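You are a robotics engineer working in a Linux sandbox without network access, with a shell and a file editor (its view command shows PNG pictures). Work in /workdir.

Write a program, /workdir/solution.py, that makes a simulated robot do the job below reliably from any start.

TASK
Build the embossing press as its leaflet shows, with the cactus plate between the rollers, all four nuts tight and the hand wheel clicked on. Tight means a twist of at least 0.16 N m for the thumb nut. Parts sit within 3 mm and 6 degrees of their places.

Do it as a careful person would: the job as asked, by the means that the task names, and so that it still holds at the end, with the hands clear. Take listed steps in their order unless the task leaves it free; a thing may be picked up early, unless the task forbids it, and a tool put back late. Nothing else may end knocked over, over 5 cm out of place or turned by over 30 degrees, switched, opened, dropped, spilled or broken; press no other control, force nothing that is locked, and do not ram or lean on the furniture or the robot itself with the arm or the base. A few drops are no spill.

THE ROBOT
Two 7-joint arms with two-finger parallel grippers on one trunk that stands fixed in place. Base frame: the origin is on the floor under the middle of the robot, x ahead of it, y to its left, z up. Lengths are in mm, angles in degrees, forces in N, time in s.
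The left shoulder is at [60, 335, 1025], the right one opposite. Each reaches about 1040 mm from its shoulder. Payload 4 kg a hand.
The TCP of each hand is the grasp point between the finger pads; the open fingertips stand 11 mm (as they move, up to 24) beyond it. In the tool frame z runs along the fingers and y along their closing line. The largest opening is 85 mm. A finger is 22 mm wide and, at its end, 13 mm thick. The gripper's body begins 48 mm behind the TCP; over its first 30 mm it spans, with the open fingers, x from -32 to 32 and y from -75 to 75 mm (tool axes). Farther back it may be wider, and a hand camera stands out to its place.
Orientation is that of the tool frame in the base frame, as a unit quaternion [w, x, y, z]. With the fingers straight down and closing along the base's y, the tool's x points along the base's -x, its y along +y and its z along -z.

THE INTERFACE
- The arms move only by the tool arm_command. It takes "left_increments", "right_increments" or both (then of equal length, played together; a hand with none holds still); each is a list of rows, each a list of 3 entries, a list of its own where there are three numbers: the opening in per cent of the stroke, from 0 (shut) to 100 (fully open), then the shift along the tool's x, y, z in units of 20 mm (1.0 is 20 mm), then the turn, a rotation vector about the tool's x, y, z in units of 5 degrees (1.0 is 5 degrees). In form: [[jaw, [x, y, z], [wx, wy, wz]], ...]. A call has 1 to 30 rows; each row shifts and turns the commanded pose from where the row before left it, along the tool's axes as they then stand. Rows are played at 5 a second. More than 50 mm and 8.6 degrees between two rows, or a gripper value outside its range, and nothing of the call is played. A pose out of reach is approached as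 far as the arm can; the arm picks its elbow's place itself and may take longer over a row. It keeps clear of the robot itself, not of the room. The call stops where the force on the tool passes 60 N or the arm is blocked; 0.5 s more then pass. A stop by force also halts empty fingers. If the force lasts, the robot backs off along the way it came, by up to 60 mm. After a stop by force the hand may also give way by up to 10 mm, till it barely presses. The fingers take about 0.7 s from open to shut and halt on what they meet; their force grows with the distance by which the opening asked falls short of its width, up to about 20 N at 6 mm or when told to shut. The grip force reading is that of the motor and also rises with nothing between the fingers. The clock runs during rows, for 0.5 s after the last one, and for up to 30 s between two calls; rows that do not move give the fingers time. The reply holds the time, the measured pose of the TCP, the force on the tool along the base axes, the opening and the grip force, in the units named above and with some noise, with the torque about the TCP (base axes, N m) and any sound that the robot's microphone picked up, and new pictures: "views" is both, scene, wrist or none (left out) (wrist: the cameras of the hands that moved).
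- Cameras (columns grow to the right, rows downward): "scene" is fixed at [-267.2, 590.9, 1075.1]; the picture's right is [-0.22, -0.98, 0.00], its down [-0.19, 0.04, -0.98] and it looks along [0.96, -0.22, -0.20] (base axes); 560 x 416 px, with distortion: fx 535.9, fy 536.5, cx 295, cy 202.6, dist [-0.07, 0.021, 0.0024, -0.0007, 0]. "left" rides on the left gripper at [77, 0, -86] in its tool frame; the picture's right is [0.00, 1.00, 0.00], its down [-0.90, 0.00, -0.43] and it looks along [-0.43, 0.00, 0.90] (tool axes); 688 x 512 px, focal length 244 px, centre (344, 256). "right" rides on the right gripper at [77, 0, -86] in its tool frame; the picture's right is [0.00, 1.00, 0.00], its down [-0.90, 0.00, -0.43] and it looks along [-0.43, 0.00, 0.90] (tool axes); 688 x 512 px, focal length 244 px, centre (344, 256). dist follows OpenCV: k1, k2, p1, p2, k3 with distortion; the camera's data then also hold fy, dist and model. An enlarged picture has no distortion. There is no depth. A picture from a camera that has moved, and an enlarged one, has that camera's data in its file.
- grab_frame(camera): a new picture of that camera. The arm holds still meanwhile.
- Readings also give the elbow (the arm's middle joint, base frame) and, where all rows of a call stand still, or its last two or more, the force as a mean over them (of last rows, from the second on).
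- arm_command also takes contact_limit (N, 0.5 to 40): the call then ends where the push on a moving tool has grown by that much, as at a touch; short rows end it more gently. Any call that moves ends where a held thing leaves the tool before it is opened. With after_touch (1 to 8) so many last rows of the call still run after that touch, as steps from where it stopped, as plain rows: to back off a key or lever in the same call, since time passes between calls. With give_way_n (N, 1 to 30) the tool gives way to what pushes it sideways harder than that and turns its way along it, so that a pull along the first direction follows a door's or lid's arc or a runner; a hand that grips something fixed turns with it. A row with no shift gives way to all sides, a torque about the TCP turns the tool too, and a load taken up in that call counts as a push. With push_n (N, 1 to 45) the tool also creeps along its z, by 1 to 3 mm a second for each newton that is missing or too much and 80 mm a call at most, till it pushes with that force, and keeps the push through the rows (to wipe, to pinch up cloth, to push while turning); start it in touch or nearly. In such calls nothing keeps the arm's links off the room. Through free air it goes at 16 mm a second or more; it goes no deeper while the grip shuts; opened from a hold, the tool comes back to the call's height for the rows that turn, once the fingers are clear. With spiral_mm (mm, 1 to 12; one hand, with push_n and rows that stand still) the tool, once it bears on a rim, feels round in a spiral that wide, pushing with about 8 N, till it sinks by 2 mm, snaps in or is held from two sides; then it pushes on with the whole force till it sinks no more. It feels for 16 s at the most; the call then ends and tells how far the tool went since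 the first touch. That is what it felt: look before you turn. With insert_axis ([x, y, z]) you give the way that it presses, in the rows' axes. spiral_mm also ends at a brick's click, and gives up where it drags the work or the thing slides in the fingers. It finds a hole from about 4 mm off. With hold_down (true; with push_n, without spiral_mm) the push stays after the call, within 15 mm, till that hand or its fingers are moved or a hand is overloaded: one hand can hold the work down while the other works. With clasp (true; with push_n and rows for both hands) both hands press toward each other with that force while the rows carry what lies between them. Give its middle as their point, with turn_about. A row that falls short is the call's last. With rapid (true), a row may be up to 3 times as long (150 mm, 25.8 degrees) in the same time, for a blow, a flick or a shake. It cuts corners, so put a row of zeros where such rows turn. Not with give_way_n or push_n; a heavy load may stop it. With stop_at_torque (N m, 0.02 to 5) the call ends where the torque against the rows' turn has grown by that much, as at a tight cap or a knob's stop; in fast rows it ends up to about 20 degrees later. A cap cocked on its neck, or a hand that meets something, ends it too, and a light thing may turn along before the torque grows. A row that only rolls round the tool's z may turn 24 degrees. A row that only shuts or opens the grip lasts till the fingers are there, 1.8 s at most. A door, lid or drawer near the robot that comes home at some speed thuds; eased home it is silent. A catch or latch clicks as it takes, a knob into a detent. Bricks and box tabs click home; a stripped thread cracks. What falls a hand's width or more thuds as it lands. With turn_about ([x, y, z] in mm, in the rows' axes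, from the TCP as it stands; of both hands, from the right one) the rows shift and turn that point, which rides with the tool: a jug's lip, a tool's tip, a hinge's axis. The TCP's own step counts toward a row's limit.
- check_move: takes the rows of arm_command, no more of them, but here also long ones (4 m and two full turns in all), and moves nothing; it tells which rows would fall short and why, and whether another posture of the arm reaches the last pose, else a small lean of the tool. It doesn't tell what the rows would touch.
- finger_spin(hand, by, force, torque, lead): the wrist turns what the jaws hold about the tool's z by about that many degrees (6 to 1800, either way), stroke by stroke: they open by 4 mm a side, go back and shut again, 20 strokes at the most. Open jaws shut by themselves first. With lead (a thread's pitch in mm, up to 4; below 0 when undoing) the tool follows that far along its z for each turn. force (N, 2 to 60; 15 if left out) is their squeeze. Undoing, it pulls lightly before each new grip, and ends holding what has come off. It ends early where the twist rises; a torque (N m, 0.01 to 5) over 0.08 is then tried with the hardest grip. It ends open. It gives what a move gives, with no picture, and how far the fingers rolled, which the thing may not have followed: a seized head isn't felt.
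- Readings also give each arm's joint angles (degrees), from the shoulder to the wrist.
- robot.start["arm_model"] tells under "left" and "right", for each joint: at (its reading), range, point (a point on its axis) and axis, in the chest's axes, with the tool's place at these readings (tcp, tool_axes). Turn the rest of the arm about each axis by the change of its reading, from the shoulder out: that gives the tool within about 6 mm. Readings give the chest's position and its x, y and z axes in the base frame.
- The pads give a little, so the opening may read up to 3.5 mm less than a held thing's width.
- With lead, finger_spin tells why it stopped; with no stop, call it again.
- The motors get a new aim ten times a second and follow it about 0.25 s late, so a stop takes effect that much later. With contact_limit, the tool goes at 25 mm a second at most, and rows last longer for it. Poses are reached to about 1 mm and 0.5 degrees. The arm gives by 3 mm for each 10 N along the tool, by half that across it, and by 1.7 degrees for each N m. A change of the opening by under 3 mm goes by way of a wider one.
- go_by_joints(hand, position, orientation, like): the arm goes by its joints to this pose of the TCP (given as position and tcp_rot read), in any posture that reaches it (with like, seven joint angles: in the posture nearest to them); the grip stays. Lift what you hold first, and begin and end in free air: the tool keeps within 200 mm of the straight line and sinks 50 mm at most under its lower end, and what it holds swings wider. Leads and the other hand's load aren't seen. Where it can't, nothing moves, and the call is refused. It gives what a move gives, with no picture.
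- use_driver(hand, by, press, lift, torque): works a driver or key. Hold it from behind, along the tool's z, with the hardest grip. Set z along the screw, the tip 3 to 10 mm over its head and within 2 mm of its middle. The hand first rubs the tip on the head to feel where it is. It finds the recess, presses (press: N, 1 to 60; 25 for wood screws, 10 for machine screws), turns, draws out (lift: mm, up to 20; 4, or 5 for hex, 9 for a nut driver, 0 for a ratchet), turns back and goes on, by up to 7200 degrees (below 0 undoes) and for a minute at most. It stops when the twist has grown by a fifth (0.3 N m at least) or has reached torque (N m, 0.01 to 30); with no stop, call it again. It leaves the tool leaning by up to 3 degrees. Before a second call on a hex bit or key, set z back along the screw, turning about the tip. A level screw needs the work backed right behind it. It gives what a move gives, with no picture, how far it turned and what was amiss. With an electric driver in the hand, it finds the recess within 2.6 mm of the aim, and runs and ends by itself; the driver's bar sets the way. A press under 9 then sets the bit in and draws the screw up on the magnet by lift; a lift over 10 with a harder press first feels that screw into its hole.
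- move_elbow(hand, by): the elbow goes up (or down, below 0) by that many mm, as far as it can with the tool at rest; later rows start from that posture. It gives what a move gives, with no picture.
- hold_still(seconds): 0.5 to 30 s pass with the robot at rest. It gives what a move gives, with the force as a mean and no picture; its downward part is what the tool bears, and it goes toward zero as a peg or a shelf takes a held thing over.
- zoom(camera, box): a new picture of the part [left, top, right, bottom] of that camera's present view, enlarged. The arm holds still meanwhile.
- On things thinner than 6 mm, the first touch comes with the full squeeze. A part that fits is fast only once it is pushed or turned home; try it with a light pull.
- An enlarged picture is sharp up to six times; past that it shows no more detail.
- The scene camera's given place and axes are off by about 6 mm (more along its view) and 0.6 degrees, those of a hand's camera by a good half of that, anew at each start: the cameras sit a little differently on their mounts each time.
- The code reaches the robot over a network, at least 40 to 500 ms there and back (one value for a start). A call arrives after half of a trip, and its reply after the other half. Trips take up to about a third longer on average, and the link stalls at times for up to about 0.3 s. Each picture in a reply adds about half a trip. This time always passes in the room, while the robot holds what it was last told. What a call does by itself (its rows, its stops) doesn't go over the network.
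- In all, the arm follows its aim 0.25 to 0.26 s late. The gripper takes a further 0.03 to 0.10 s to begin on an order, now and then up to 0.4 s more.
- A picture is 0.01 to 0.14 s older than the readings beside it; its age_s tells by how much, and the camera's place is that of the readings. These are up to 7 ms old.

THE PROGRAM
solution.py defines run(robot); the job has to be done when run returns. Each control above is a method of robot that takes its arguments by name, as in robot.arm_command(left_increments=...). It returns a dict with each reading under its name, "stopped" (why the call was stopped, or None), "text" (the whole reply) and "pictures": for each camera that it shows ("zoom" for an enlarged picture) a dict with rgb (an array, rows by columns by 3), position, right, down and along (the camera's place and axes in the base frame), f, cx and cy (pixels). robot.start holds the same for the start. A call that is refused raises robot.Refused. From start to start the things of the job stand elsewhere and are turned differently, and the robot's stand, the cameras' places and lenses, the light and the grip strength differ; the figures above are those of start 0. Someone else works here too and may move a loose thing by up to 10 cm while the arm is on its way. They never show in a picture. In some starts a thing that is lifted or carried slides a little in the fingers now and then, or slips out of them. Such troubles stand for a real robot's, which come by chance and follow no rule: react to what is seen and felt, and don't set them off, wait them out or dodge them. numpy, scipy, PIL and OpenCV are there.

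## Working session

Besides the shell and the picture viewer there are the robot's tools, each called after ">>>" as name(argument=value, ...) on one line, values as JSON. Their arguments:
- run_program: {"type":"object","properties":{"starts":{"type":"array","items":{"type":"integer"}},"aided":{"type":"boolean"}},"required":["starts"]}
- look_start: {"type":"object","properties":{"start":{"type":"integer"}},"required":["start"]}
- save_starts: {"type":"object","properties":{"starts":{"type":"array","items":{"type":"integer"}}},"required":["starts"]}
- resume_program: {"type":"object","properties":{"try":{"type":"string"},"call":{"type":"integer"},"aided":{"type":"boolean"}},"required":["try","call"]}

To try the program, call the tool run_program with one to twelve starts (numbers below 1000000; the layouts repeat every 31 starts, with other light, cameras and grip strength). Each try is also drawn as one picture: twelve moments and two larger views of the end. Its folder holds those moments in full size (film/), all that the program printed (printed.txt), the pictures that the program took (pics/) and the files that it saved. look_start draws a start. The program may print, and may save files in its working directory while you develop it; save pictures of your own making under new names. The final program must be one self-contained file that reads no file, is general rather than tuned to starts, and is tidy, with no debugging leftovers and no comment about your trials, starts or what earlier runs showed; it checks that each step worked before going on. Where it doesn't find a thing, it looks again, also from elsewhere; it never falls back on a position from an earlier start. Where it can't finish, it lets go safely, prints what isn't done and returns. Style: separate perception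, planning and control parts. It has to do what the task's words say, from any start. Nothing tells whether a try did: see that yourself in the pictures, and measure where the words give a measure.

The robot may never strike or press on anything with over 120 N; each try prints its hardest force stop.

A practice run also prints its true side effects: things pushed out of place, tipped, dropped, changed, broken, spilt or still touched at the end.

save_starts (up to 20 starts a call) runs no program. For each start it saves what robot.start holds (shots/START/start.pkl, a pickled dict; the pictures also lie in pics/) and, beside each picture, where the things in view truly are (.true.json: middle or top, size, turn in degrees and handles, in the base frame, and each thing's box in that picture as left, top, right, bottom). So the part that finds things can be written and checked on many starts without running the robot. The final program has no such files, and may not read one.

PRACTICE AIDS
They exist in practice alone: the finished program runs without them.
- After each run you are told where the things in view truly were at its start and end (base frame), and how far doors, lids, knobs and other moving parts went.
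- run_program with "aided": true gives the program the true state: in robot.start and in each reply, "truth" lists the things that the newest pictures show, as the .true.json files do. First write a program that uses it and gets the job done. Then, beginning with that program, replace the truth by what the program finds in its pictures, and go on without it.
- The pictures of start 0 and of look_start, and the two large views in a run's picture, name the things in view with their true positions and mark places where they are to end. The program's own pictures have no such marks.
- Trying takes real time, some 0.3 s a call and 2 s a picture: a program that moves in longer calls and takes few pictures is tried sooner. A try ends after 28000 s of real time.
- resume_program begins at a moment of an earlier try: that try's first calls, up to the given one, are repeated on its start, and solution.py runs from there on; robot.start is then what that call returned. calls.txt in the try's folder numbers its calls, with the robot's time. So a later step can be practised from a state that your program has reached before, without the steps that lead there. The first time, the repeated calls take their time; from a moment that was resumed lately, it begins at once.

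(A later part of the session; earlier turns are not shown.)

>>> run_program(starts=[115,116,117,118,119,120,121,122,123,125,126,127])

```text
start 115: the program ran to its end; ended at 1798 s after 587 calls; force stops 0; side effects: none; picture: runs/023_start115/film.png
truly, at the start (base frame, mm): brass bearing block middle [688.0, 244.0, 756.0], turned -95.0 degrees; brass bearing block middle [530.0, 241.0, 756.0], turned 54.0 degrees; brass bearing block middle [598.0, 179.0, 756.0], turned -3.0 degrees; brass bearing block middle [670.0, 180.0, 756.0], turned 14.0 degrees; steel roller middle [387.0, 493.0, 761.0], turned -35.0 degrees; black roller middle [338.0, 539.0, 761.0], turned -35.0 degrees; cactus embossing plate middle [610.0, 425.0, 759.0], turned 129.0 degrees; feed table middle [453.0, 422.0, 748.0], turned 45.0 degrees; yellow cap bar middle [719.0, 101.0, 745.0], turned -130.0 degrees; feed table middle [805.0, 162.0, 743.0], turned -56.0 degrees; yellow cap bar middle [423.0, 581.0, 745.0], turned -45.0 degrees; thumb nut middle [378.0, 674.0, 747.0], turned 42.0 degrees; thumb nut middle [455.0, 626.0, 747.0], turned -12.0 degrees; thumb nut middle [498.0, 722.0, 747.0], turned 31.0 degrees; thumb nut middle [539.0, 690.0, 747.0], turned 60.0 degrees; red hand wheel middle [844.0, 251.0, 771.0], turned -55.0 degrees
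truly, at the end (base frame, mm): brass bearing block middle [584.0, 371.0, 799.0], turned -45.0 degrees; brass bearing block middle [584.0, 371.0, 766.0], turned -45.0 degrees; brass bearing block middle [527.0, 315.0, 766.0], turned -45.0 degrees; brass bearing block middle [527.0, 314.0, 799.0], turned 135.0 degrees; steel roller middle [549.0, 337.0, 777.0], turned -45.0 degrees; black roller middle [556.0, 343.0, 809.0], turned -45.0 degrees; cactus embossing plate middle [555.0, 343.0, 793.0], turned -45.0 degrees; feed table middle [596.0, 302.0, 787.0], turned -45.0 degrees; yellow cap bar middle [526.0, 315.0, 820.0], turned 135.0 degrees; feed table middle [514.0, 383.0, 787.0], turned -45.0 degrees; yellow cap bar middle [583.0, 371.0, 820.0], turned -45.0 degrees; thumb nut middle [563.0, 392.0, 832.0], turned -3.0 degrees; thumb nut middle [604.0, 351.0, 832.0], turned -70.0 degrees; thumb nut middle [506.0, 335.0, 832.0], turned -50.0 degrees; thumb nut middle [547.0, 294.0, 832.0], turned -100.0 degrees; red hand wheel middle [508.0, 296.0, 777.0], turned -45.0 degrees
The press is built.

start 116: the program ran to its end; ended at 2310 s after 679 calls; force stops 0; side effects: none; picture: runs/023_start116/film.png
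truly, at the start (base frame, mm): brass bearing block middle [531.0, 308.0, 756.0], turned -156.0 degrees; brass bearing block middle [814.0, 217.0, 756.0], turned 149.0 degrees; brass bearing block middle [877.0, 210.0, 756.0], turned 39.0 degrees; brass bearing block middle [725.0, 128.0, 756.0], turned 175.0 degrees; steel roller middle [428.0, 483.0, 761.0], turned -50.0 degrees; black roller middle [393.0, 540.0, 761.0], turned -50.0 degrees; cactus embossing plate middle [599.0, 480.0, 759.0], turned -46.0 degrees; feed table middle [486.0, 376.0, 750.0], turned -171.0 degrees; yellow cap bar middle [673.0, 226.0, 745.0], turned -45.0 degrees; feed table middle [701.0, 256.0, 749.0], turned -127.0 degrees; yellow cap bar middle [555.0, 802.0, 745.0], turned 50.0 degrees; thumb nut middle [576.0, 752.0, 747.0], turned 40.0 degrees; thumb nut middle [587.0, 635.0, 747.0], turned -87.0 degrees; thumb nut middle [618.0, 779.0, 747.0], turned 28.0 degrees; thumb nut middle [665.0, 713.0, 747.0], turned 36.0 degrees; red hand wheel middle [792.0, 313.0, 771.0], turned -35.0 degrees
truly, at the end (base frame, mm): brass bearing block middle [619.0, 406.0, 766.0], turned 135.0 degrees; brass bearing block middle [619.0, 406.0, 799.0], turned 135.0 degrees; brass bearing block middle [563.0, 350.0, 799.0], turned 135.0 degrees; brass bearing block middle [563.0, 350.0, 766.0], turned 135.0 degrees; steel roller middle [585.0, 372.0, 777.0], turned -45.0 degrees; black roller middle [591.0, 378.0, 809.0], turned -45.0 degrees; cactus embossing plate middle [591.0, 378.0, 793.0], turned -45.0 degrees; feed table middle [631.0, 338.0, 787.0], turned -45.0 degrees; yellow cap bar middle [619.0, 406.0, 820.0], turned -45.0 degrees; feed table middle [550.0, 419.0, 787.0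], turned 135.0 degrees; yellow cap bar middle [562.0, 350.0, 820.0], turned -45.0 degrees; thumb nut middle [639.0, 386.0, 832.0], turned 147.0 degrees; thumb nut middle [598.0, 427.0, 832.0], turned 149.0 degrees; thumb nut middle [542.0, 370.0, 832.0], turned 133.0 degrees; thumb nut middle [583.0, 329.0, 832.0], turned -136.0 degrees; red hand wheel middle [544.0, 331.0, 777.0], turned -45.0 degrees
The press is built.

start 117: the program ran to its end; ended at 2113 s after 681 calls; force stops 0; side effects: none; picture: runs/023_start117/film.png
truly, at the start (base frame, mm): brass bearing block middle [614.0, 296.0, 756.0], turned -40.0 degrees; brass bearing block middle [813.0, 395.0, 756.0], turned 57.0 degrees; brass bearing block middle [395.0, 377.0, 756.0], turned 74.0 degrees; brass bearing block middle [569.0, 253.0, 756.0], turned -83.0 degrees; steel roller middle [299.0, 556.0, 761.0], turned -48.0 degrees; black roller middle [262.0, 611.0, 761.0], turned -48.0 degrees; cactus embossing plate middle [563.0, 475.0, 759.0], turned -45.0 degrees; feed table middle [399.0, 836.0, 751.0], turned -144.0 degrees; yellow cap bar middle [699.0, 143.0, 745.0], turned -136.0 degrees; feed table middle [735.0, 201.0, 749.0], turned 101.0 degrees; yellow cap bar middle [446.0, 855.0, 745.0], turned 22.0 degrees; thumb nut middle [354.0, 716.0, 747.0], turned 63.0 degrees; thumb nut middle [346.0, 645.0, 747.0], turned 56.0 degrees; thumb nut middle [486.0, 810.0, 747.0], turned 30.0 degrees; thumb nut middle [456.0, 738.0, 747.0], turned 50.0 degrees; red hand wheel middle [779.0, 336.0, 771.0], turned -48.0 degrees
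truly, at the end (base frame, mm): brass bearing block middle [513.0, 442.0, 799.0], turned -45.0 degrees; brass bearing block middle [456.0, 385.0, 799.0], turned 135.0 degrees; brass bearing block middle [513.0, 442.0, 766.0], turned -45.0 degrees; brass bearing block middle [456.0, 386.0, 766.0], turned -45.0 degrees; steel roller middle [478.0, 408.0, 777.0], turned 135.0 degrees; black roller middle [485.0, 414.0, 809.0], turned -45.0 degrees; cactus embossing plate middle [484.0, 414.0, 793.0], turned -45.0 degrees; feed table middle [525.0, 373.0, 787.0], turned 135.0 degrees; yellow cap bar middle [456.0, 386.0, 820.0], turned 135.0 degrees; feed table middle [444.0, 454.0, 787.0], turned -45.0 degrees; yellow cap bar middle [513.0, 443.0, 820.0], turned 135.0 degrees; thumb nut middle [533.0, 421.0, 832.0], turned 8.0 degrees; thumb nut middle [492.0, 462.0, 832.0], turned 10.0 degrees; thumb nut middle [477.0, 365.0, 832.0], turned 173.0 degrees; thumb nut middle [436.0, 406.0, 832.0], turned -95.0 degrees; red hand wheel middle [437.0, 367.0, 777.0], turned -45.0 degrees
The press is built.

start 118: the program ran to its end; ended at 1946 s after 575 calls; force stops 0; side effects: none; picture: runs/023_start118/film.png
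truly, at the start (base frame, mm): brass bearing block middle [394.0, 374.0, 756.0], turned 156.0 degrees; brass bearing block middle [664.0, 211.0, 756.0], turned -135.0 degrees; brass bearing block middle [764.0, 219.0, 756.0], turned 139.0 degrees; brass bearing block middle [612.0, 368.0, 756.0], turned 165.0 degrees; steel roller middle [291.0, 529.0, 761.0], turned -68.0 degrees; black roller middle [275.0, 594.0, 761.0], turned -68.0 degrees; cactus embossing plate middle [540.0, 514.0, 759.0], turned -46.0 degrees; feed table middle [349.0, 759.0, 757.0], turned -34.0 degrees; yellow cap bar middle [642.0, 159.0, 745.0], turned -44.0 degrees; feed table middle [483.0, 305.0, 749.0], turned -31.0 degrees; yellow cap bar middle [479.0, 838.0, 745.0], turned -165.0 degrees; thumb nut middle [353.0, 656.0, 747.0], turned 36.0 degrees; thumb nut middle [399.0, 807.0, 747.0], turned 68.0 degrees; thumb nut middle [432.0, 774.0, 747.0], turned 35.0 degrees; red hand wheel middle [811.0, 369.0, 771.0], turned -66.0 degrees; door middle [298.0, -369.0, 999.0], turned to 0.0 degrees (shut 0.0, open 100.0)
truly, at the end (base frame, mm): brass bearing block middle [456.0, 385.0, 799.0], turned 135.0 degrees; brass bearing block middle [456.0, 385.0, 766.0], turned 135.0 degrees; brass bearing block middle [513.0, 442.0, 799.0], turned -45.0 degrees; brass bearing block middle [513.0, 442.0, 766.0], turned 135.0 degrees; steel roller middle [479.0, 407.0, 777.0], turned -45.0 degrees; black roller middle [485.0, 414.0, 809.0], turned -45.0 degrees; cactus embossing plate middle [484.0, 413.0, 793.0], turned -45.0 degrees; feed table middle [525.0, 373.0, 787.0], turned -45.0 degrees; yellow cap bar middle [513.0, 442.0, 820.0], turned -45.0 degrees; feed table middle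 [444.0, 454.0, 787.0], turned 135.0 degrees; yellow cap bar middle [456.0, 386.0, 820.0], turned -45.0 degrees; thumb nut middle [533.0, 421.0, 832.0], turned 25.0 degrees; thumb nut middle [492.0, 462.0, 832.0], turned -20.0 degrees; thumb nut middle [477.0, 365.0, 832.0], turned -18.0 degrees; thumb nut middle [436.0, 406.0, 832.0], turned -79.0 degrees; red hand wheel middle [438.0, 367.0, 777.0], turned -45.0 degrees
truly, parts that move: door turns from 0 (shut) to 100 (open) degrees: 0 at the start, 0 to 0 on the way, 0 at the end
The press is built.

start 119: the program ran to its end; ended at 2023 s after 609 calls; force stops 0; side effects: none; picture: runs/023_start119/film.png
truly, at the start (base frame, mm): brass bearing block middle [629.0, -380.0, 756.0], turned -137.0 degrees; brass bearing block middle [536.0, -40.0, 756.0], turned 161.0 degrees; brass bearing block middle [558.0, -413.0, 756.0], turned 84.0 degrees; brass bearing block middle [680.0, -407.0, 756.0], turned 32.0 degrees; steel roller middle [605.0, 74.0, 761.0], turned -104.0 degrees; black roller middle [631.0, 136.0, 761.0], turned -104.0 degrees; cactus embossing plate middle [750.0, -150.0, 759.0], turned -90.0 degrees; feed table middle [757.0, 136.0, 752.0], turned 172.0 degrees; yellow cap bar middle [698.0, -240.0, 745.0], turned -97.0 degrees; feed table middle [771.0, -484.0, 743.0], turned -13.0 degrees; yellow cap bar middle [918.0, 127.0, 745.0], turned -148.0 degrees; thumb nut middle [753.0, 206.0, 747.0], turned -31.0 degrees; thumb nut middle [724.0, 120.0, 747.0], turned -16.0 degrees; thumb nut middle [810.0, 165.0, 747.0], turned 147.0 degrees; thumb nut middle [846.0, 84.0, 747.0], turned 29.0 degrees; red hand wheel middle [749.0, -396.0, 771.0], turned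 -84.0 degrees
truly, at the end (base frame, mm): brass bearing block middle [595.0, -150.0, 766.0], turned -90.0 degrees; brass bearing block middle [675.0, -150.0, 799.0], turned -90.0 degrees; brass bearing block middle [675.0, -150.0, 766.0], turned -90.0 degrees; brass bearing block middle [595.0, -150.0, 799.0], turned 90.0 degrees; steel roller middle [626.0, -150.0, 777.0], turned -90.0 degrees; black roller middle [635.0, -149.0, 809.0], turned -90.0 degrees; cactus embossing plate middle [636.0, -151.0, 793.0], turned -90.0 degrees; feed table middle [635.0, -208.0, 787.0], turned -90.0 degrees; yellow cap bar middle [675.0, -150.0, 820.0], turned 90.0 degrees; feed table middle [635.0, -92.0, 787.0], turned -90.0 degrees; yellow cap bar middle [596.0, -149.0, 820.0], turned -90.0 degrees; thumb nut middle [675.0, -179.0, 832.0], turned -155.0 degrees; thumb nut middle [675.0, -121.0, 832.0], turned -97.0 degrees; thumb nut middle [595.0, -179.0, 832.0], turned 103.0 degrees; thumb nut middle [595.0, -121.0, 832.0], turned -79.0 degrees; red hand wheel middle [569.0, -150.0, 777.0], turned -90.0 degrees
The press is built.

start 120: the program ran to its end; ended at 1539 s after 454 calls; force stops 0; side effects: none; picture: runs/023_start120/film.png
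truly, at the start (base frame, mm): brass bearing block middle [427.0, 337.0, 756.0], turned 135.0 degrees; brass bearing block middle [628.0, 263.0, 756.0], turned -131.0 degrees; brass bearing block middle [562.0, 255.0, 756.0], turned 93.0 degrees; brass bearing block middle [665.0, 226.0, 756.0], turned 130.0 degrees; steel roller middle [351.0, 467.0, 761.0], turned -73.0 degrees; black roller middle [341.0, 533.0, 761.0], turned -73.0 degrees; cactus embossing plate middle [599.0, 442.0, 759.0], turned -47.0 degrees; feed table middle [499.0, 781.0, 743.0], turned -53.0 degrees; yellow cap bar middle [839.0, 334.0, 745.0], turned 19.0 degrees; feed table middle [730.0, 129.0, 743.0], turned 77.0 degrees; yellow cap bar middle [385.0, 633.0, 745.0], turned -48.0 degrees; thumb nut middle [357.0, 704.0, 747.0], turned 45.0 degrees; thumb nut middle [424.0, 662.0, 747.0], turned -52.0 degrees; thumb nut middle [404.0, 740.0, 747.0], turned 33.0 degrees; thumb nut middle [466.0, 720.0, 747.0], turned 66.0 degrees; red hand wheel middle [783.0, 247.0, 771.0], turned -66.0 degrees
truly, at the end (base frame, mm): brass bearing block middle [548.0, 407.0, 766.0], turned -45.0 degrees; brass bearing block middle [549.0, 406.0, 799.0], turned 135.0 degrees; brass bearing block middle [492.0, 350.0, 766.0], turned 135.0 degrees; brass bearing block middle [492.0, 350.0, 799.0], turned 135.0 degrees; steel roller middle [514.0, 372.0, 777.0], turned -45.0 degrees; black roller middle [521.0, 379.0, 809.0], turned -45.0 degrees; cactus embossing plate middle [520.0, 379.0, 793.0], turned -45.0 degrees; feed table middle [561.0, 337.0, 787.0], turned 135.0 degrees; yellow cap bar middle [491.0, 350.0, 820.0], turned -45.0 degrees; feed table middle [479.0, 420.0, 787.0], turned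 135.0 degrees; yellow cap bar middle [549.0, 407.0, 820.0], turned -45.0 degrees; thumb nut middle [471.0, 370.0, 832.0], turned -7.0 degrees; thumb nut middle [528.0, 427.0, 832.0], turned -109.0 degrees; thumb nut middle [569.0, 386.0, 832.0], turned -39.0 degrees; thumb nut middle [512.0, 329.0, 832.0], turned -48.0 degrees; red hand wheel middle [473.0, 331.0, 777.0], turned -45.0 degrees
The press is built.

start 121: the program ran to its end; ended at 1780 s after 795 calls; force stops 0; side effects: none; picture: runs/023_start121/film.png
truly, at the start (base frame, mm): brass bearing block middle [668.0, -315.0, 756.0], turned 40.0 degrees; brass bearing block middle [546.0, -400.0, 756.0], turned 80.0 degrees; brass bearing block middle [544.0, -202.0, 756.0], turned -138.0 degrees; brass bearing block middle [551.0, -93.0, 756.0], turned 50.0 degrees; steel roller middle [609.0, 43.0, 761.0], turned -86.0 degrees; black roller middle [614.0, 109.0, 761.0], turned -86.0 degrees; cactus embossing plate middle [742.0, -121.0, 759.0], turned -87.0 degrees; feed table middle [644.0, -36.0, 751.0], turned 161.0 degrees; yellow cap bar middle [810.0, -410.0, 745.0], turned 66.0 degrees; feed table middle [660.0, -415.0, 743.0], turned 78.0 degrees; yellow cap bar middle [697.0, 173.0, 745.0], turned 6.0 degrees; thumb nut middle [873.0, 142.0, 747.0], turned -4.0 degrees; thumb nut middle [739.0, 114.0, 747.0], turned -11.0 degrees; thumb nut middle [821.0, 183.0, 747.0], turned 11.0 degrees; thumb nut middle [822.0, 116.0, 747.0], turned 161.0 degrees; red hand wheel middle [743.0, -400.0, 771.0], turned -96.0 degrees
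truly, at the end (base frame, mm): brass bearing block middle [595.0, -150.0, 799.0], turned 90.0 degrees; brass bearing block middle [675.0, -150.0, 766.0], turned 90.0 degrees; brass bearing block middle [595.0, -150.0, 766.0], turned -90.0 degrees; brass bearing block middle [675.0, -150.0, 799.0], turned -90.0 degrees; steel roller middle [626.0, -150.0, 777.0], turned -90.0 degrees; black roller middle [636.0, -149.0, 809.0], turned -90.0 degrees; cactus embossing plate middle [633.0, -151.0, 793.0], turned -90.0 degrees; feed table middle [635.0, -92.0, 787.0], turned -90.0 degrees; yellow cap bar middle [595.0, -149.0, 820.0], turned 90.0 degrees; feed table middle [635.0, -208.0, 787.0], turned 90.0 degrees; yellow cap bar middle [675.0, -149.0, 820.0], turned 90.0 degrees; thumb nut middle [873.0, 142.0, 747.0], turned -4.0 degrees; thumb nut middle [675.0, -121.0, 832.0], turned -99.0 degrees; thumb nut middle [821.0, 183.0, 747.0], turned 11.0 degrees; thumb nut middle [822.0, 116.0, 747.0], turned 161.0 degrees; red hand wheel middle [743.0, -400.0, 771.0], turned -96.0 degrees

start 122: the program ran to its end; ended at 425 s after 194 calls; force stops 0; side effects: none; picture: runs/023_start122/film.png
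truly, at the start (base frame, mm): brass bearing block middle [560.0, -30.0, 756.0], turned 2.0 degrees; brass bearing block middle [618.0, -343.0, 756.0], turned 174.0 degrees; brass bearing block middle [561.0, -438.0, 756.0], turned -91.0 degrees; brass bearing block middle [556.0, -148.0, 756.0], turned -90.0 degrees; steel roller middle [620.0, 42.0, 761.0], turned -78.0 degrees; black roller middle [616.0, 108.0, 761.0], turned -78.0 degrees; cactus embossing plate middle [717.0, -108.0, 757.0], turned 95.0 degrees; feed table middle [888.0, 123.0, 743.0], turned 145.0 degrees; yellow cap bar middle [553.0, -294.0, 745.0], turned 124.0 degrees; feed table middle [582.0, -256.0, 753.0], turned -174.0 degrees; yellow cap bar middle [843.0, 218.0, 745.0], turned -137.0 degrees; thumb nut middle [747.0, 174.0, 747.0], turned -35.0 degrees; thumb nut middle [726.0, 102.0, 747.0], turned 19.0 degrees; thumb nut middle [820.0, 158.0, 747.0], turned 0.0 degrees; thumb nut middle [791.0, 111.0, 747.0], turned 40.0 degrees; red hand wheel middle [642.0, -452.0, 771.0], turned -109.0 degrees
truly, at the end (base frame, mm): brass bearing block middle [595.0, -150.0, 799.0], turned 90.0 degrees; brass bearing block middle [595.0, -150.0, 766.0], turned -90.0 degrees; brass bearing block middle [675.0, -150.0, 766.0], turned -90.0 degrees; brass bearing block middle [675.0, -150.0, 799.0], turned 90.0 degrees; steel roller middle [625.0, -149.0, 777.0], turned -90.0 degrees; black roller middle [616.0, 108.0, 761.0], turned -78.0 degrees; cactus embossing plate middle [717.0, -108.0, 757.0], turned 96.0 degrees; feed table middle [888.0, 123.0, 743.0], turned 145.0 degrees; yellow cap bar middle [553.0, -294.0, 745.0], turned 124.0 degrees; feed table middle [635.0, -208.0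, 787.0], turned -90.0 degrees; yellow cap bar middle [843.0, 218.0, 745.0], turned -137.0 degrees; thumb nut middle [747.0, 174.0, 747.0], turned -35.0 degrees; thumb nut middle [726.0, 102.0, 747.0], turned 19.0 degrees; thumb nut middle [820.0, 158.0, 747.0], turned 0.0 degrees; thumb nut middle [791.0, 111.0, 747.0], turned 40.0 degrees; red hand wheel middle [642.0, -452.0, 771.0], turned -109.0 degrees

start 123: the program ran to its end; ended at 2484 s after 846 calls; force stops 1, the hardest at 70 N; side effects: none; picture: runs/023_start123/film.png
truly, at the start (base frame, mm): brass bearing block middle [520.0, -476.0, 756.0], turned 121.0 degrees; brass bearing block middle [622.0, -455.0, 756.0], turned 87.0 degrees; brass bearing block middle [671.0, -293.0, 756.0], turned 17.0 degrees; brass bearing block middle [586.0, -385.0, 756.0], turned -134.0 degrees; steel roller middle [580.0, 49.0, 761.0], turned -94.0 degrees; black roller middle [593.0, 114.0, 761.0], turned -94.0 degrees; cactus embossing plate middle [727.0, -63.0, 759.0], turned 87.0 degrees; feed table middle [908.0, 186.0, 753.0], turned 12.0 degrees; yellow cap bar middle [819.0, -475.0, 745.0], turned 133.0 degrees; feed table middle [746.0, -305.0, 759.0], turned -86.0 degrees; yellow cap bar middle [927.0, 175.0, 745.0], turned 152.0 degrees; thumb nut middle [707.0, 76.0, 747.0], turned 30.0 degrees; thumb nut middle [765.0, 79.0, 747.0], turned -117.0 degrees; thumb nut middle [758.0, 235.0, 747.0], turned 30.0 degrees; thumb nut middle [713.0, 140.0, 747.0], turned -14.0 degrees; red hand wheel middle [660.0, -381.0, 771.0], turned -74.0 degrees
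truly, at the end (base frame, mm): brass bearing block middle [675.0, -150.0, 766.0], turned 90.0 degrees; brass bearing block middle [675.0, -150.0, 799.0], turned 90.0 degrees; brass bearing block middle [595.0, -150.0, 799.0], turned 90.0 degrees; brass bearing block middle [595.0, -150.0, 766.0], turned 90.0 degrees; steel roller middle [626.0, -150.0, 777.0], turned -90.0 degrees; black roller middle [636.0, -150.0, 809.0], turned -90.0 degrees; cactus embossing plate middle [634.0, -151.0, 793.0], turned -90.0 degrees; feed table middle [635.0, -92.0, 787.0], turned -90.0 degrees; yellow cap bar middle [675.0, -151.0, 820.0], turned -90.0 degrees; feed table middle [635.0, -208.0, 787.0], turned 90.0 degrees; yellow cap bar middle [595.0, -149.0, 820.0], turned 90.0 degrees; thumb nut middle [675.0, -121.0, 832.0], turned -81.0 degrees; thumb nut middle [675.0, -179.0, 832.0], turned 145.0 degrees; thumb nut middle [758.0, 235.0, 747.0], turned 30.0 degrees; thumb nut middle [595.0, -121.0, 832.0], turned -48.0 degrees; red hand wheel middle [660.0, -381.0, 771.0], turned -74.0 degrees

start 125: the program ran to its end; ended at 2063 s after 698 calls; force stops 0; side effects: none; picture: runs/023_start125/film.png
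truly, at the start (base frame, mm): brass bearing block middle [571.0, -341.0, 756.0], turned 17.0 degrees; brass bearing block middle [591.0, -288.0, 756.0], turned -82.0 degrees; brass bearing block middle [527.0, -95.0, 756.0], turned 35.0 degrees; brass bearing block middle [537.0, -241.0, 756.0], turned 65.0 degrees; steel roller middle [597.0, 83.0, 761.0], turned -111.0 degrees; black roller middle [630.0, 141.0, 761.0], turned -111.0 degrees; cactus embossing plate middle [743.0, -83.0, 759.0], turned -95.0 degrees; feed table middle [786.0, 176.0, 757.0], turned 82.0 degrees; yellow cap bar middle [604.0, -403.0, 751.0], turned 130.0 degrees; feed table middle [596.0, -446.0, 743.0], turned 62.0 degrees; yellow cap bar middle [842.0, 263.0, 745.0], turned -168.0 degrees; thumb nut middle [874.0, 163.0, 747.0], turned 10.0 degrees; thumb nut middle [761.0, 145.0, 747.0], turned 23.0 degrees; thumb nut middle [756.0, 262.0, 747.0], turned -36.0 degrees; red hand wheel middle [767.0, -382.0, 771.0], turned -101.0 degrees; roller cradle middle [618.0, 109.0, 747.0], turned -111.0 degrees
truly, at the end (base frame, mm): brass bearing block middle [675.0, -100.0, 799.0], turned 90.0 degrees; brass bearing block middle [595.0, -100.0, 766.0], turned 90.0 degrees; brass bearing block middle [595.0, -100.0, 799.0], turned 90.0 degrees; brass bearing block middle [675.0, -100.0, 766.0], turned 90.0 degrees; steel roller middle [626.0, -100.0, 777.0], turned -90.0 degrees; black roller middle [635.0, -100.0, 809.0], turned -90.0 degrees; cactus embossing plate middle [634.0, -100.0, 793.0], turned -90.0 degrees; feed table middle [635.0, -42.0, 787.0], turned 90.0 degrees; yellow cap bar middle [675.0, -100.0, 820.0], turned -90.0 degrees; feed table middle [635.0, -158.0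, 787.0], turned -90.0 degrees; yellow cap bar middle [595.0, -99.0, 820.0], turned -90.0 degrees; thumb nut middle [595.0, -129.0, 832.0], turned 8.0 degrees; thumb nut middle [675.0, -129.0, 832.0], turned -21.0 degrees; thumb nut middle [595.0, -71.0, 832.0], turned -123.0 degrees; thumb nut middle [675.0, -71.0, 832.0], turned -39.0 degrees; red hand wheel middle [569.0, -100.0, 777.0], turned -90.0 degrees
The press is built.

start 126: the program ran to its end; ended at 1966 s after 598 calls; force stops 0; side effects: none; picture: runs/023_start126/film.png
truly, at the start (base frame, mm): brass bearing block middle [584.0, -446.0, 756.0], turned -171.0 degrees; brass bearing block middle [587.0, -288.0, 756.0], turned -115.0 degrees; brass bearing block middle [576.0, -223.0, 756.0], turned -27.0 degrees; brass bearing block middle [824.0, -444.0, 756.0], turned 160.0 degrees; steel roller middle [583.0, 94.0, 761.0], turned -76.0 degrees; black roller middle [576.0, 160.0, 761.0], turned -76.0 degrees; cactus embossing plate middle [750.0, -100.0, 759.0], turned -90.0 degrees; feed table middle [909.0, 178.0, 743.0], turned -116.0 degrees; yellow cap bar middle [672.0, -269.0, 751.0], turned 172.0 degrees; feed table middle [686.0, -284.0, 743.0], turned -77.0 degrees; yellow cap bar middle [547.0, -82.0, 745.0], turned 137.0 degrees; thumb nut middle [682.0, 207.0, 747.0], turned 5.0 degrees; thumb nut middle [756.0, 133.0, 747.0], turned -21.0 degrees; thumb nut middle [751.0, 224.0, 747.0], turned -4.0 degrees; thumb nut middle [692.0, 99.0, 747.0], turned 12.0 degrees; red hand wheel middle [667.0, -429.0, 771.0], turned -117.0 degrees
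truly, at the end (base frame, mm): brass bearing block middle [675.0, -100.0, 799.0], turned -90.0 degrees; brass bearing block middle [675.0, -100.0, 766.0], turned -90.0 degrees; brass bearing block middle [595.0, -100.0, 766.0], turned 90.0 degrees; brass bearing block middle [595.0, -100.0, 799.0], turned -90.0 degrees; steel roller middle [626.0, -100.0, 777.0], turned -90.0 degrees; black roller middle [636.0, -100.0, 809.0], turned -90.0 degrees; cactus embossing plate middle [636.0, -101.0, 793.0], turned -90.0 degrees; feed table middle [635.0, -158.0, 787.0], turned -90.0 degrees; yellow cap bar middle [675.0, -99.0, 820.0], turned -90.0 degrees; feed table middle [635.0, -42.0, 787.0], turned -90.0 degrees; yellow cap bar middle [596.0, -100.0, 820.0], turned -90.0 degrees; thumb nut middle [595.0, -71.0, 832.0], turned 22.0 degrees; thumb nut middle [675.0, -129.0, 832.0], turned -82.0 degrees; thumb nut middle [595.0, -129.0, 832.0], turned -160.0 degrees; thumb nut middle [675.0, -71.0, 832.0], turned -52.0 degrees; red hand wheel middle [569.0, -100.0, 777.0], turned -90.0 degrees
The press is built.

start 127: the program ran to its end; ended at 2435 s after 679 calls; force stops 0; side effects: none; picture: runs/023_start127/film.png
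truly, at the start (base frame, mm): brass bearing block middle [736.0, 84.0, 756.0], turned -117.0 degrees; brass bearing block middle [905.0, 150.0, 756.0], turned -22.0 degrees; brass bearing block middle [622.0, 156.0, 756.0], turned -100.0 degrees; brass bearing block middle [666.0, 85.0, 756.0], turned -34.0 degrees; steel roller middle [431.0, 433.0, 761.0], turned -36.0 degrees; black roller middle [383.0, 480.0, 761.0], turned -36.0 degrees; cactus embossing plate middle [672.0, 389.0, 759.0], turned -45.0 degrees; feed table middle [564.0, 667.0, 751.0], turned 38.0 degrees; yellow cap bar middle [716.0, 204.0, 745.0], turned 97.0 degrees; feed table middle [692.0, 240.0, 753.0], turned -114.0 degrees; yellow cap bar middle [473.0, 729.0, 745.0], turned -140.0 degrees; thumb nut middle [449.0, 583.0, 747.0], turned 33.0 degrees; thumb nut middle [489.0, 539.0, 747.0], turned -128.0 degrees; thumb nut middle [503.0, 669.0, 751.0], turned 63.0 degrees; thumb nut middle [550.0, 620.0, 747.0], turned 55.0 degrees; red hand wheel middle [856.0, 199.0, 771.0], turned -51.0 degrees
truly, at the end (base frame, mm): brass bearing block middle [619.0, 336.0, 799.0], turned -45.0 degrees; brass bearing block middle [563.0, 279.0, 799.0], turned -45.0 degrees; brass bearing block middle [619.0, 336.0, 766.0], turned -45.0 degrees; brass bearing block middle [562.0, 280.0, 766.0], turned -45.0 degrees; steel roller middle [584.0, 301.0, 777.0], turned -45.0 degrees; black roller middle [591.0, 308.0, 809.0], turned -45.0 degrees; cactus embossing plate middle [590.0, 307.0, 793.0], turned -46.0 degrees; feed table middle [550.0, 349.0, 787.0], turned -45.0 degrees; yellow cap bar middle [619.0, 336.0, 820.0], turned 135.0 degrees; feed table middle [631.0, 267.0, 787.0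], turned -44.0 degrees; yellow cap bar middle [562.0, 279.0, 820.0], turned 135.0 degrees; thumb nut middle [639.0, 315.0, 832.0], turned -35.0 degrees; thumb nut middle [598.0, 356.0, 832.0], turned 180.0 degrees; thumb nut middle [542.0, 300.0, 832.0], turned 43.0 degrees; thumb nut middle [550.0, 620.0, 747.0], turned 55.0 degrees; red hand wheel middle [856.0, 199.0, 771.0], turned -51.0 degrees
```

```bash
cd /workdir && for s in 115 116 117 118 119 120 121 122 123 125 126 127; do echo "== $s: $(tail -1 runs/023_start$s/log.txt)"; grep PRINT runs/023_start$s/log.txt | uniq -c | cut -c1-150; done
```

```text
== 115: real 1486.1084563732147 cpu 148.81143493
      1 PRINT upper back block: the bearing block didn't come up
      1 PRINT right feed table: the feed table didn't come up
      1 PRINT The press is built.
== 116: real 1841.409527540207 cpu 227.806544119
      1 PRINT cactus plate: the left arm was stopped on its way
      1 PRINT cactus plate: the fingers didn't close on the cactus plate
      1 PRINT cactus plate: the cactus plate can't be taken hold of
      1 PRINT thumb nut 2: the thumb nut didn't come up
      1 PRINT thumb nut 2: the left arm was stopped on its way
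      1 PRINT thumb nut 3: the left arm was stopped on its way
      1 PRINT The press is built.
== 117: real 1961.789166212082 cpu 348.002533101
      1 PRINT steel roller: the left arm was stopped on its way
      2 PRINT upper front block: the fingers met something on their way to the bearing block
      1 PRINT back cap bar: the right camera gets no clear view of the frame
      1 PRINT front cap bar: the fingers didn't close on the cap bar
      1 PRINT front cap bar: the cap bar didn't come up
      1 PRINT The press is built.
== 118: real 1592.5428194999695 cpu 159.380245405
      1 PRINT lower back block: the bearing block is no longer where it was
      1 PRINT right feed table: the fingers didn't close on the feed table
      1 PRINT The press is built.
== 119: real 1612.6512598991394 cpu 171.190829945
      1 PRINT right feed table: the fingers didn't close on the feed table
      1 PRINT left feed table: the feed table didn't come up
      1 PRINT left feed table: the fingers didn't close on the feed table
      1 PRINT The press is built.
== 120: real 1258.4719302654266 cpu 115.293937194
      1 PRINT The press is built.
== 121: real 1554.1269040107727 cpu 243.098872351
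      1 PRINT back cap bar: the fingers didn't close on the cap bar
      5 PRINT front cap bar: the fingers didn't close on the cap bar
     12 PRINT thumb nut 2: the left camera gets no clear view of the frame
      1 PRINT Not done: thumb nut 2
      1 PRINT Not done: thumb nut 3
      1 PRINT Not done: thumb nut 4
      1 PRINT Not done: hand wheel
== 122: real 582.7063992023468 cpu 104.924166156
     12 PRINT left feed table: no camera can be brought near the feed table
      1 PRINT Not done: left feed table
      1 PRINT Not done: cactus plate
      1 PRINT Not done: black roller
      1 PRINT Not done: back cap bar
      1 PRINT Not done: front cap bar
      1 PRINT Not done: thumb nut 1
      1 PRINT Not done: thumb nut 2
      1 PRINT Not done: thumb nut 3
      1 PRINT Not done: thumb nut 4
      1 PRINT Not done: hand wheel
== 123: real 2202.8496425151825 cpu 578.834687394
      1 PRINT lower front block: the right arm was stopped on its way
      1 PRINT lower front block: the left arm was stopped on its way
      1 PRINT lower front block: the bearing block doesn't go in
      1 PRINT cactus plate: the cactus plate didn't come up
      1 PRINT front cap bar: the left arm was stopped on its way
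      5 PRINT thumb nut 4: the thumb nut can't be taken hold of
      1 PRINT thumb nut 4: the fingers didn't close on the thumb nut
      1 PRINT thumb nut 4: the thumb nut is no longer where it was
      3 PRINT thumb nut 4: the thumb nut can't be taken hold of
      1 PRINT Not done: thumb nut 4
      1 PRINT Not done: hand wheel
== 125: real 1649.0820698738098 cpu 192.93075132
      1 PRINT lower back block: the left arm finds no clear way
      1 PRINT right feed table: the fingers didn't close on the feed table
      1 PRINT The press is built.
== 126: real 1581.0172181129456 cpu 180.95921726
      1 PRINT The press is built.
== 127: real 1748.3212225437164 cpu 204.05171327
      2 PRINT upper front block: the left arm was stopped on its way
      1 PRINT thumb nut 3: the thumb nut has left the hand
      7 PRINT thumb nut 3: the thumb nut didn't come up
      1 PRINT Not done: thumb nut 3
      1 PRINT Not done: thumb nut 4
      1 PRINT Not done: hand wheel
```

```bash
cd /workdir && cat src/40_planning.py
```

```text
# ======================================================================================
# Planning: reach, clearance and paths
# ======================================================================================

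UPPER_ARM, FOREARM, HAND = 421.0, 314.4, 309.5
JOINT_RADIUS = 62.0
LIFT = 30.0
WALLS = np.array([[-1, 0, 0, BENCH_RIGHT - 4], [0, -1, 0, BENCH_BACK - 4]])


def links(shoulder, joints):
    """The poses of the elbow, the wrist and the tool at these joint angles."""
    azimuth, lean, swivel, flex, twist, bend, roll = joints
    elbow = shoulder @ turn(Z, azimuth) @ turn(Y, lean) @ turn(Z, swivel) @ shift(z=UPPER_ARM)
    wrist = elbow @ turn(Y, flex) @ shift(z=FOREARM) @ turn(Z, twist)
    return elbow, wrist, wrist @ turn(Y, bend) @ shift(z=HAND) @ turn(Z, 180 + roll)


class Posture:
    """How an arm stands, elbow up, with its tool at a pose or at each of a stack of poses.

    spare tells how far it is from its nearest limit; below 0 the pose is out of reach.
    """

    def __init__(self, shoulder, tool):
        tool = inverse(shoulder) @ tool
        fingers = tool[..., :3, 2]
        wrist = tool[..., :3, 3] - HAND * fingers
        stretch, azimuth = np.linalg.norm(wrist, axis=-1), heading(wrist)
        along = (UPPER_ARM ** 2 - FOREARM ** 2 + stretch ** 2) / (2 * stretch)
        lean = angle(wrist, Z) - np.degrees(np.arccos(np.minimum(along / UPPER_ARM, 1)))
        elbow = UPPER_ARM * (np.sin(np.radians(lean))[..., None] * level(azimuth) + np.cos(np.radians(lean))[..., None] * Z)
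        forearm, sideways = unit(wrist - elbow), level(azimuth + 90)
        twist = arctan(dot(fingers, sideways), dot(fingers, np.cross(sideways, forearm)))
        bend = angle(forearm, fingers)
        self.roll = -arctan(dot(forearm, tool[..., :3, 1]), dot(forearm, tool[..., :3, 0]))
        self.joints = np.stack([azimuth, lean, 0 * lean, angle(elbow, forearm), twist, bend, self.roll], -1)
        self.spare = np.min([(722 - stretch) / 2, (stretch - 290) / 2, 111 - bend, bend - 20, 125 - abs(twist),
                             163 - abs(self.roll), 120 - abs(azimuth)], 0)


class Obstacles:
    """What a hand has to keep clear of: the walls, and things given by points on their surfaces."""

    def __init__(self, clouds):
        points = np.vstack([np.zeros((0, 3)), *clouds])
        self.points = points[points[:, 2].argsort()]
        self.heights = self.points[:, 2].copy()

    def near(self, point, radius, above=-np.inf):
        return Obstacles([self.points[(np.linalg.norm(self.points - point, axis=1) < radius) & (self.heights > above)]])

    def clearance(self, tool, boxes, limit):
        """The least distance, up to a limit, from boxes given in the tool's axes to a thing or a wall."""
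        places, halves = (np.array(column) for column in zip(*boxes))
        centres, axes = places[:, :3, 3], places[:, :3, :3]
        planes = np.vstack([WALLS, (0, 0, 1, 0)]) @ tool
        gaps = (planes[:, 3] + centres @ planes[:, :3].T - (abs(planes[:, :3] @ axes) * halves[:, None]).sum(2)).min(0)
        extents = (abs(axes) * halves[:, None]).sum(2) + limit
        local = apply(inverse(tool), self.points[self.heights.searchsorted(gaps[-1] - limit):])
        for k, (low, high) in enumerate(zip((centres - extents).min(0), (centres + extents).max(0))):
            local = local[(local[:, k] > low) & (local[:, k] < high)]
        box, point = np.nonzero((abs(local - centres[:, None]) < extents[:, None]).all(2))
        beyond = abs(np.einsum("ij,ijk->ik", local[point] - centres[box], axes[box])) - halves[box]
        distances = np.linalg.norm(np.maximum(beyond, 0), axis=1) + np.minimum(beyond.max(1), 0)
        return float(min(gaps[:-1].min(), distances.min(initial=limit)))


def height_over_bench(tool, boxes):
    """How far the lowest of the boxes is above the bench, for a tool pose or a stack of them."""
    up = tool[..., 2, :3]
    return tool[..., 2, 3] + np.min([up @ place[:3, 3] - abs(up @ place[:3, :3]) @ half for place, half in boxes], 0)


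def bones(shoulder, joints):
    """Points along an arm, from its shoulder to its tool."""
    points = [link[:3, 3] for link in (shoulder, *links(shoulder, joints))]
    return np.vstack([np.linspace(a, b, 6) for a, b in itertools.pairwise(points)])


def arm_room(arm, joints):
    """How clear an arm's elbow and wrist are of the walls, and its links of the trunk and the resting arm."""
    points = bones(arm.shoulder, joints)
    walls = (points[[5, 11]] @ WALLS[:, :3].T + WALLS[:, 3]).min() - JOINT_RADIUS
    return min(walls, np.linalg.norm(points[:, None] - arm.beside, axis=2).min() - 2 * JOINT_RADIUS)


def held_box(kind, hold):
    """A box round a thing in the hand; hold is the thing's pose in the tool's axes."""
    low, high = kind.shape.corners.min(0), kind.shape.corners.max(0)
    return hold @ pose((low + high) / 2), (high - low) / 2


def lift_for(thing, obstacles):
    """The straight move that lifts a thing clear: upward, and aslant where something overhangs it."""
    def room(way):
        box = [held_box(thing.kind, np.eye(4))]
        return min(above.clearance(moved(thing.place, share * way), box, 4.0) for share in np.linspace(0.25, 1, 7))

    above = obstacles.near(thing.position, thing.kind.radius + 60, thing.position[2] + 3)
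    ways = [LIFT * Z] + [LIFT * Z + aside * level(a) for aside in (7, 14, 24) for a in range(0, 360, 45)]
    return max(ways, key=lambda way: room(way) - 0.06 * length(way[:2]))


@dataclass
class Stop:
    """A pose of the tool on a route, with the arm's joint angles there."""
    tool: np.ndarray
    joints: np.ndarray


class Routes:
    """Finds a clear way for an arm to a goal, as low as may be, as a list of poses for moves by the joints.

    Near an end that has less room than the margin, so much room is enough. A load is kept over the bench.
    """

    MARGIN = 12.0
    OPEN_AIR = np.array([0, -70, 200])

    def __init__(self, arm, goal, obstacles):
        self.arm, self.shoulder, self.boxes, self.obstacles = arm, arm.shoulder, arm.boxes, obstacles
        self.ends = Stop(arm.aim, arm.joints), Stop(goal, Posture(arm.shoulder, goal).joints)
        self.brink = min(BENCH_FRONT + 40, arm.aim[1, 3] - 20, goal[1, 3] - 20) if arm.load else -np.inf
        self.needs = [self.room(end) - 1.5 for end in self.ends]

    def first(self):
        """The first clear way, or None."""
        for tight, tools in itertools.product((80, np.inf), self.plain()):
            stops = [self.stop(tool) for tool in tools if min(difference(tool, end.tool)[0] for end in self.ends) > 5]
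            way = [self.ends[0], *stops, self.ends[1]]
            if all(stops) and all(self.passable(*leg, tight) for leg in itertools.pairwise(way)):
                return [stop.tool for stop in way[1:]]
        way = self.explored()
        return way and [stop.tool for stop in self.shortened(way)[1:]]

    def stop(self, tool):
        posture = Posture(self.shoulder, tool)
        return Stop(tool, posture.joints) if posture.spare > -2 else None

    def room(self, stop):
        return min(self.obstacles.clearance(stop.tool, self.boxes, self.MARGIN + 3),
                   height_over_bench(stop.tool, self.boxes), arm_room(self.arm, stop.joints))

    def passable(self, a, b, tight=np.inf):
        """Whether the joints can swing evenly from one stop to the other. The ends are tight within a distance."""
        errors = [stop.tool[:3, 3] - links(self.shoulder, stop.joints)[2][:3, 3] for stop in (a, b)]
        count = int(max(abs(b.joints - a.joints).max() / 6, difference(a.tool, b.tool)[0] / 14)) + 2
        for share in sorted(np.arange(1, count + 1) / count, key=lambda share: round(share * count) % 4):
            joints = a.joints + share * (b.joints - a.joints)
            tool = moved(links(self.shoulder, joints)[2], errors[0] + share * (errors[1] - errors[0]))
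            needs = [need for end, need in zip(self.ends, self.needs) if length((tool - end.tool)[:3, 3]) < tight]
            sinks = tool[2, 3] < min(a.tool[2, 3], b.tool[2, 3]) - 45
            if sinks or tool[1, 3] < self.brink or self.room(Stop(tool, joints)) < min([self.MARGIN, *needs]):
                return False
        return True

    def lifted(self, tool, height):
        """The pose raised to a height, and drawn in as far as the arm's reach needs."""
        tool = moved(tool, max(0.0, height - tool[2, 3]) * Z)
        inward = unit((self.shoulder - tool)[:3, 3] * [1, 1, 0])
        return moved(tool, 2.2 * max(0.0, 1 - Posture(self.shoulder, tool).spare) * inward)

    def plain(self):
        """Yields the poses between the ends of the plain ways: straight, lifted, and along the bench's front."""
        start, goal = (end.tool for end in self.ends)
        yield []
        for height in min(start[2, 3], goal[2, 3]) + np.array([25, 50, 85, 130, 190, 260]):
            first, last = self.lifted(start, height), self.lifted(goal, height)
            yield from ([first], [last], [first, last])
            out, back = (pose((np.clip(tool[0, 3], -260, 120), -40, height), tool[:3, :3]) for tool in (start, goal))
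            for middle in ([out], [back], [out, back]):
                yield from (middle, [first, *middle, last])

    def explored(self):
        """A way made of short steps that grow at random from both ends toward open air till two meet, or None."""
        random = np.random.default_rng(0)
        trees = [[[end]] for end in self.ends]
        for side in (0, 1) * 200:
            own, other = trees[side], trees[1 - side][-1]
            way = own[-1 - int(len(own) * random.random() ** 4)]
            tool = way[-1].tool
            step = 25 * unit(self.OPEN_AIR - tool[:3, 3]) + random.normal(0, 20, 3)
            stop = self.stop(pose(tool[:3, 3] + step, rotation(random.normal(0, 6, 3)) @ tool[:3, :3]))
            if stop and self.passable(way[-1], stop):
                own.append([*way, stop])
                if self.passable(stop, other[-1]):
                    return other + own[-1][::-1] if side else own[-1] + other[::-1]
        return None

    def shortened(self, way):
        if len(way) < 3:
            return way
        farthest = next((k for k in range(len(way) - 1, 1, -1) if self.passable(way[0], way[k], 250)), 1)
        return way[:1] + self.shortened(way[farthest:])


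@functools.cache
def glances():
    """Directions from a camera to its target, each with tool axes that show the target above the fingers."""
    sights = [-Z] + [rotation(slant * level(a)) @ -Z for slant in (12, 24, 36, 48) for a in range(0, 360, 30)]
    turns = [CAMERA[:3, :3] @ rotation(bearing * Y) @ rotation(elevation * X)
             for elevation, bearing in ((28, 0), (20, 0), (12, 0), (15, 30), (15, -30))]
    found = [(sight, pointing(sight, level(azimuth + 7)) @ rotation(90 * Z) @ camera.T)
             for sight in sights for azimuth in range(0, 360, 20) for camera in turns]
    return tuple(np.array(column) for column in zip(*found))


def viewpoints(arm, points, distance, obstacles, hidden, earlier=(), wish=None):
    """Yields tool poses from which the hand's camera sees the points, the most fitting first.

    hidden tells what share of the points things hide from an eye. The camera keeps away from the
    lines of sight of the earlier eyes. wish adds a cost for tool poses and their postures.
    """
    target = points.mean(0)
    sights, axes = glances()
    tools = pose(target - distance * sights - axes @ CAMERA[:3, 3], axes)
    cameras, posture = tools @ CAMERA, Posture(arm.shoulder, tools)
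    right, down, depth = np.moveaxis((points - cameras[:, None, :3, 3]) @ cameras[:, :3, :3], 2, 0)
    lost = ((down > 0.09 * depth) | (down < -depth) | (abs(right) > 1.35 * depth)).mean(1)
    cost = (200 * lost + 0.6 * angle(sights, -Z) + 0.3 * angle(axes[:, :, 2], -Z) + 2 * np.maximum(0, 12 - posture.spare)
            + abs(posture.joints - arm.joints).max(1) / 5 + (wish(tools, posture) if wish else 0))
    for eye in earlier:
        cost += 3 * np.maximum(0, 32 - angle(sights, unit(target - eye)))
    distinct, which = np.unique(sights, axis=0, return_inverse=True)
    cost += 150 * np.array([hidden(points, target - distance * sight) for sight in distinct])[which.ravel()]
    boxes = hand_boxes(FULL_GAP)
    usable = np.nonzero((posture.spare > 2) & (height_over_bench(tools, boxes) > 35))[0]
    for k in usable[cost[usable].argsort()][:600]:
        if arm_room(arm, posture.joints[k]) > 20 and obstacles.clearance(tools[k], boxes, 20) >= 20:
            yield tools[k]


def parking_poses(arm):
    """Poses that keep an idle arm out of the other's way, the most fitting first."""
    rated = []
    for azimuth in range(-70, 41, 10):
        direction = level(azimuth * arm.outward)
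        tool = arm.shoulder @ pose(310 * direction + 60 * Z, pointing(-Z, direction))
        rated.append((-Obstacles([]).clearance(tool, hand_boxes(FULL_GAP), 110) - 0.2 * azimuth, azimuth, tool))
    return [tool for _, _, tool in sorted(rated)]


def rest_of_robot(other):
    """Points on the trunk and on the other arm at its rest."""
    trunk = apply(other.base, np.linspace((0, 0, 900), (0, 0, 1400), 8))
    return np.vstack([trunk, bones(other.shoulder, Posture(other.shoulder, parking_poses(other)[0]).joints)])
```

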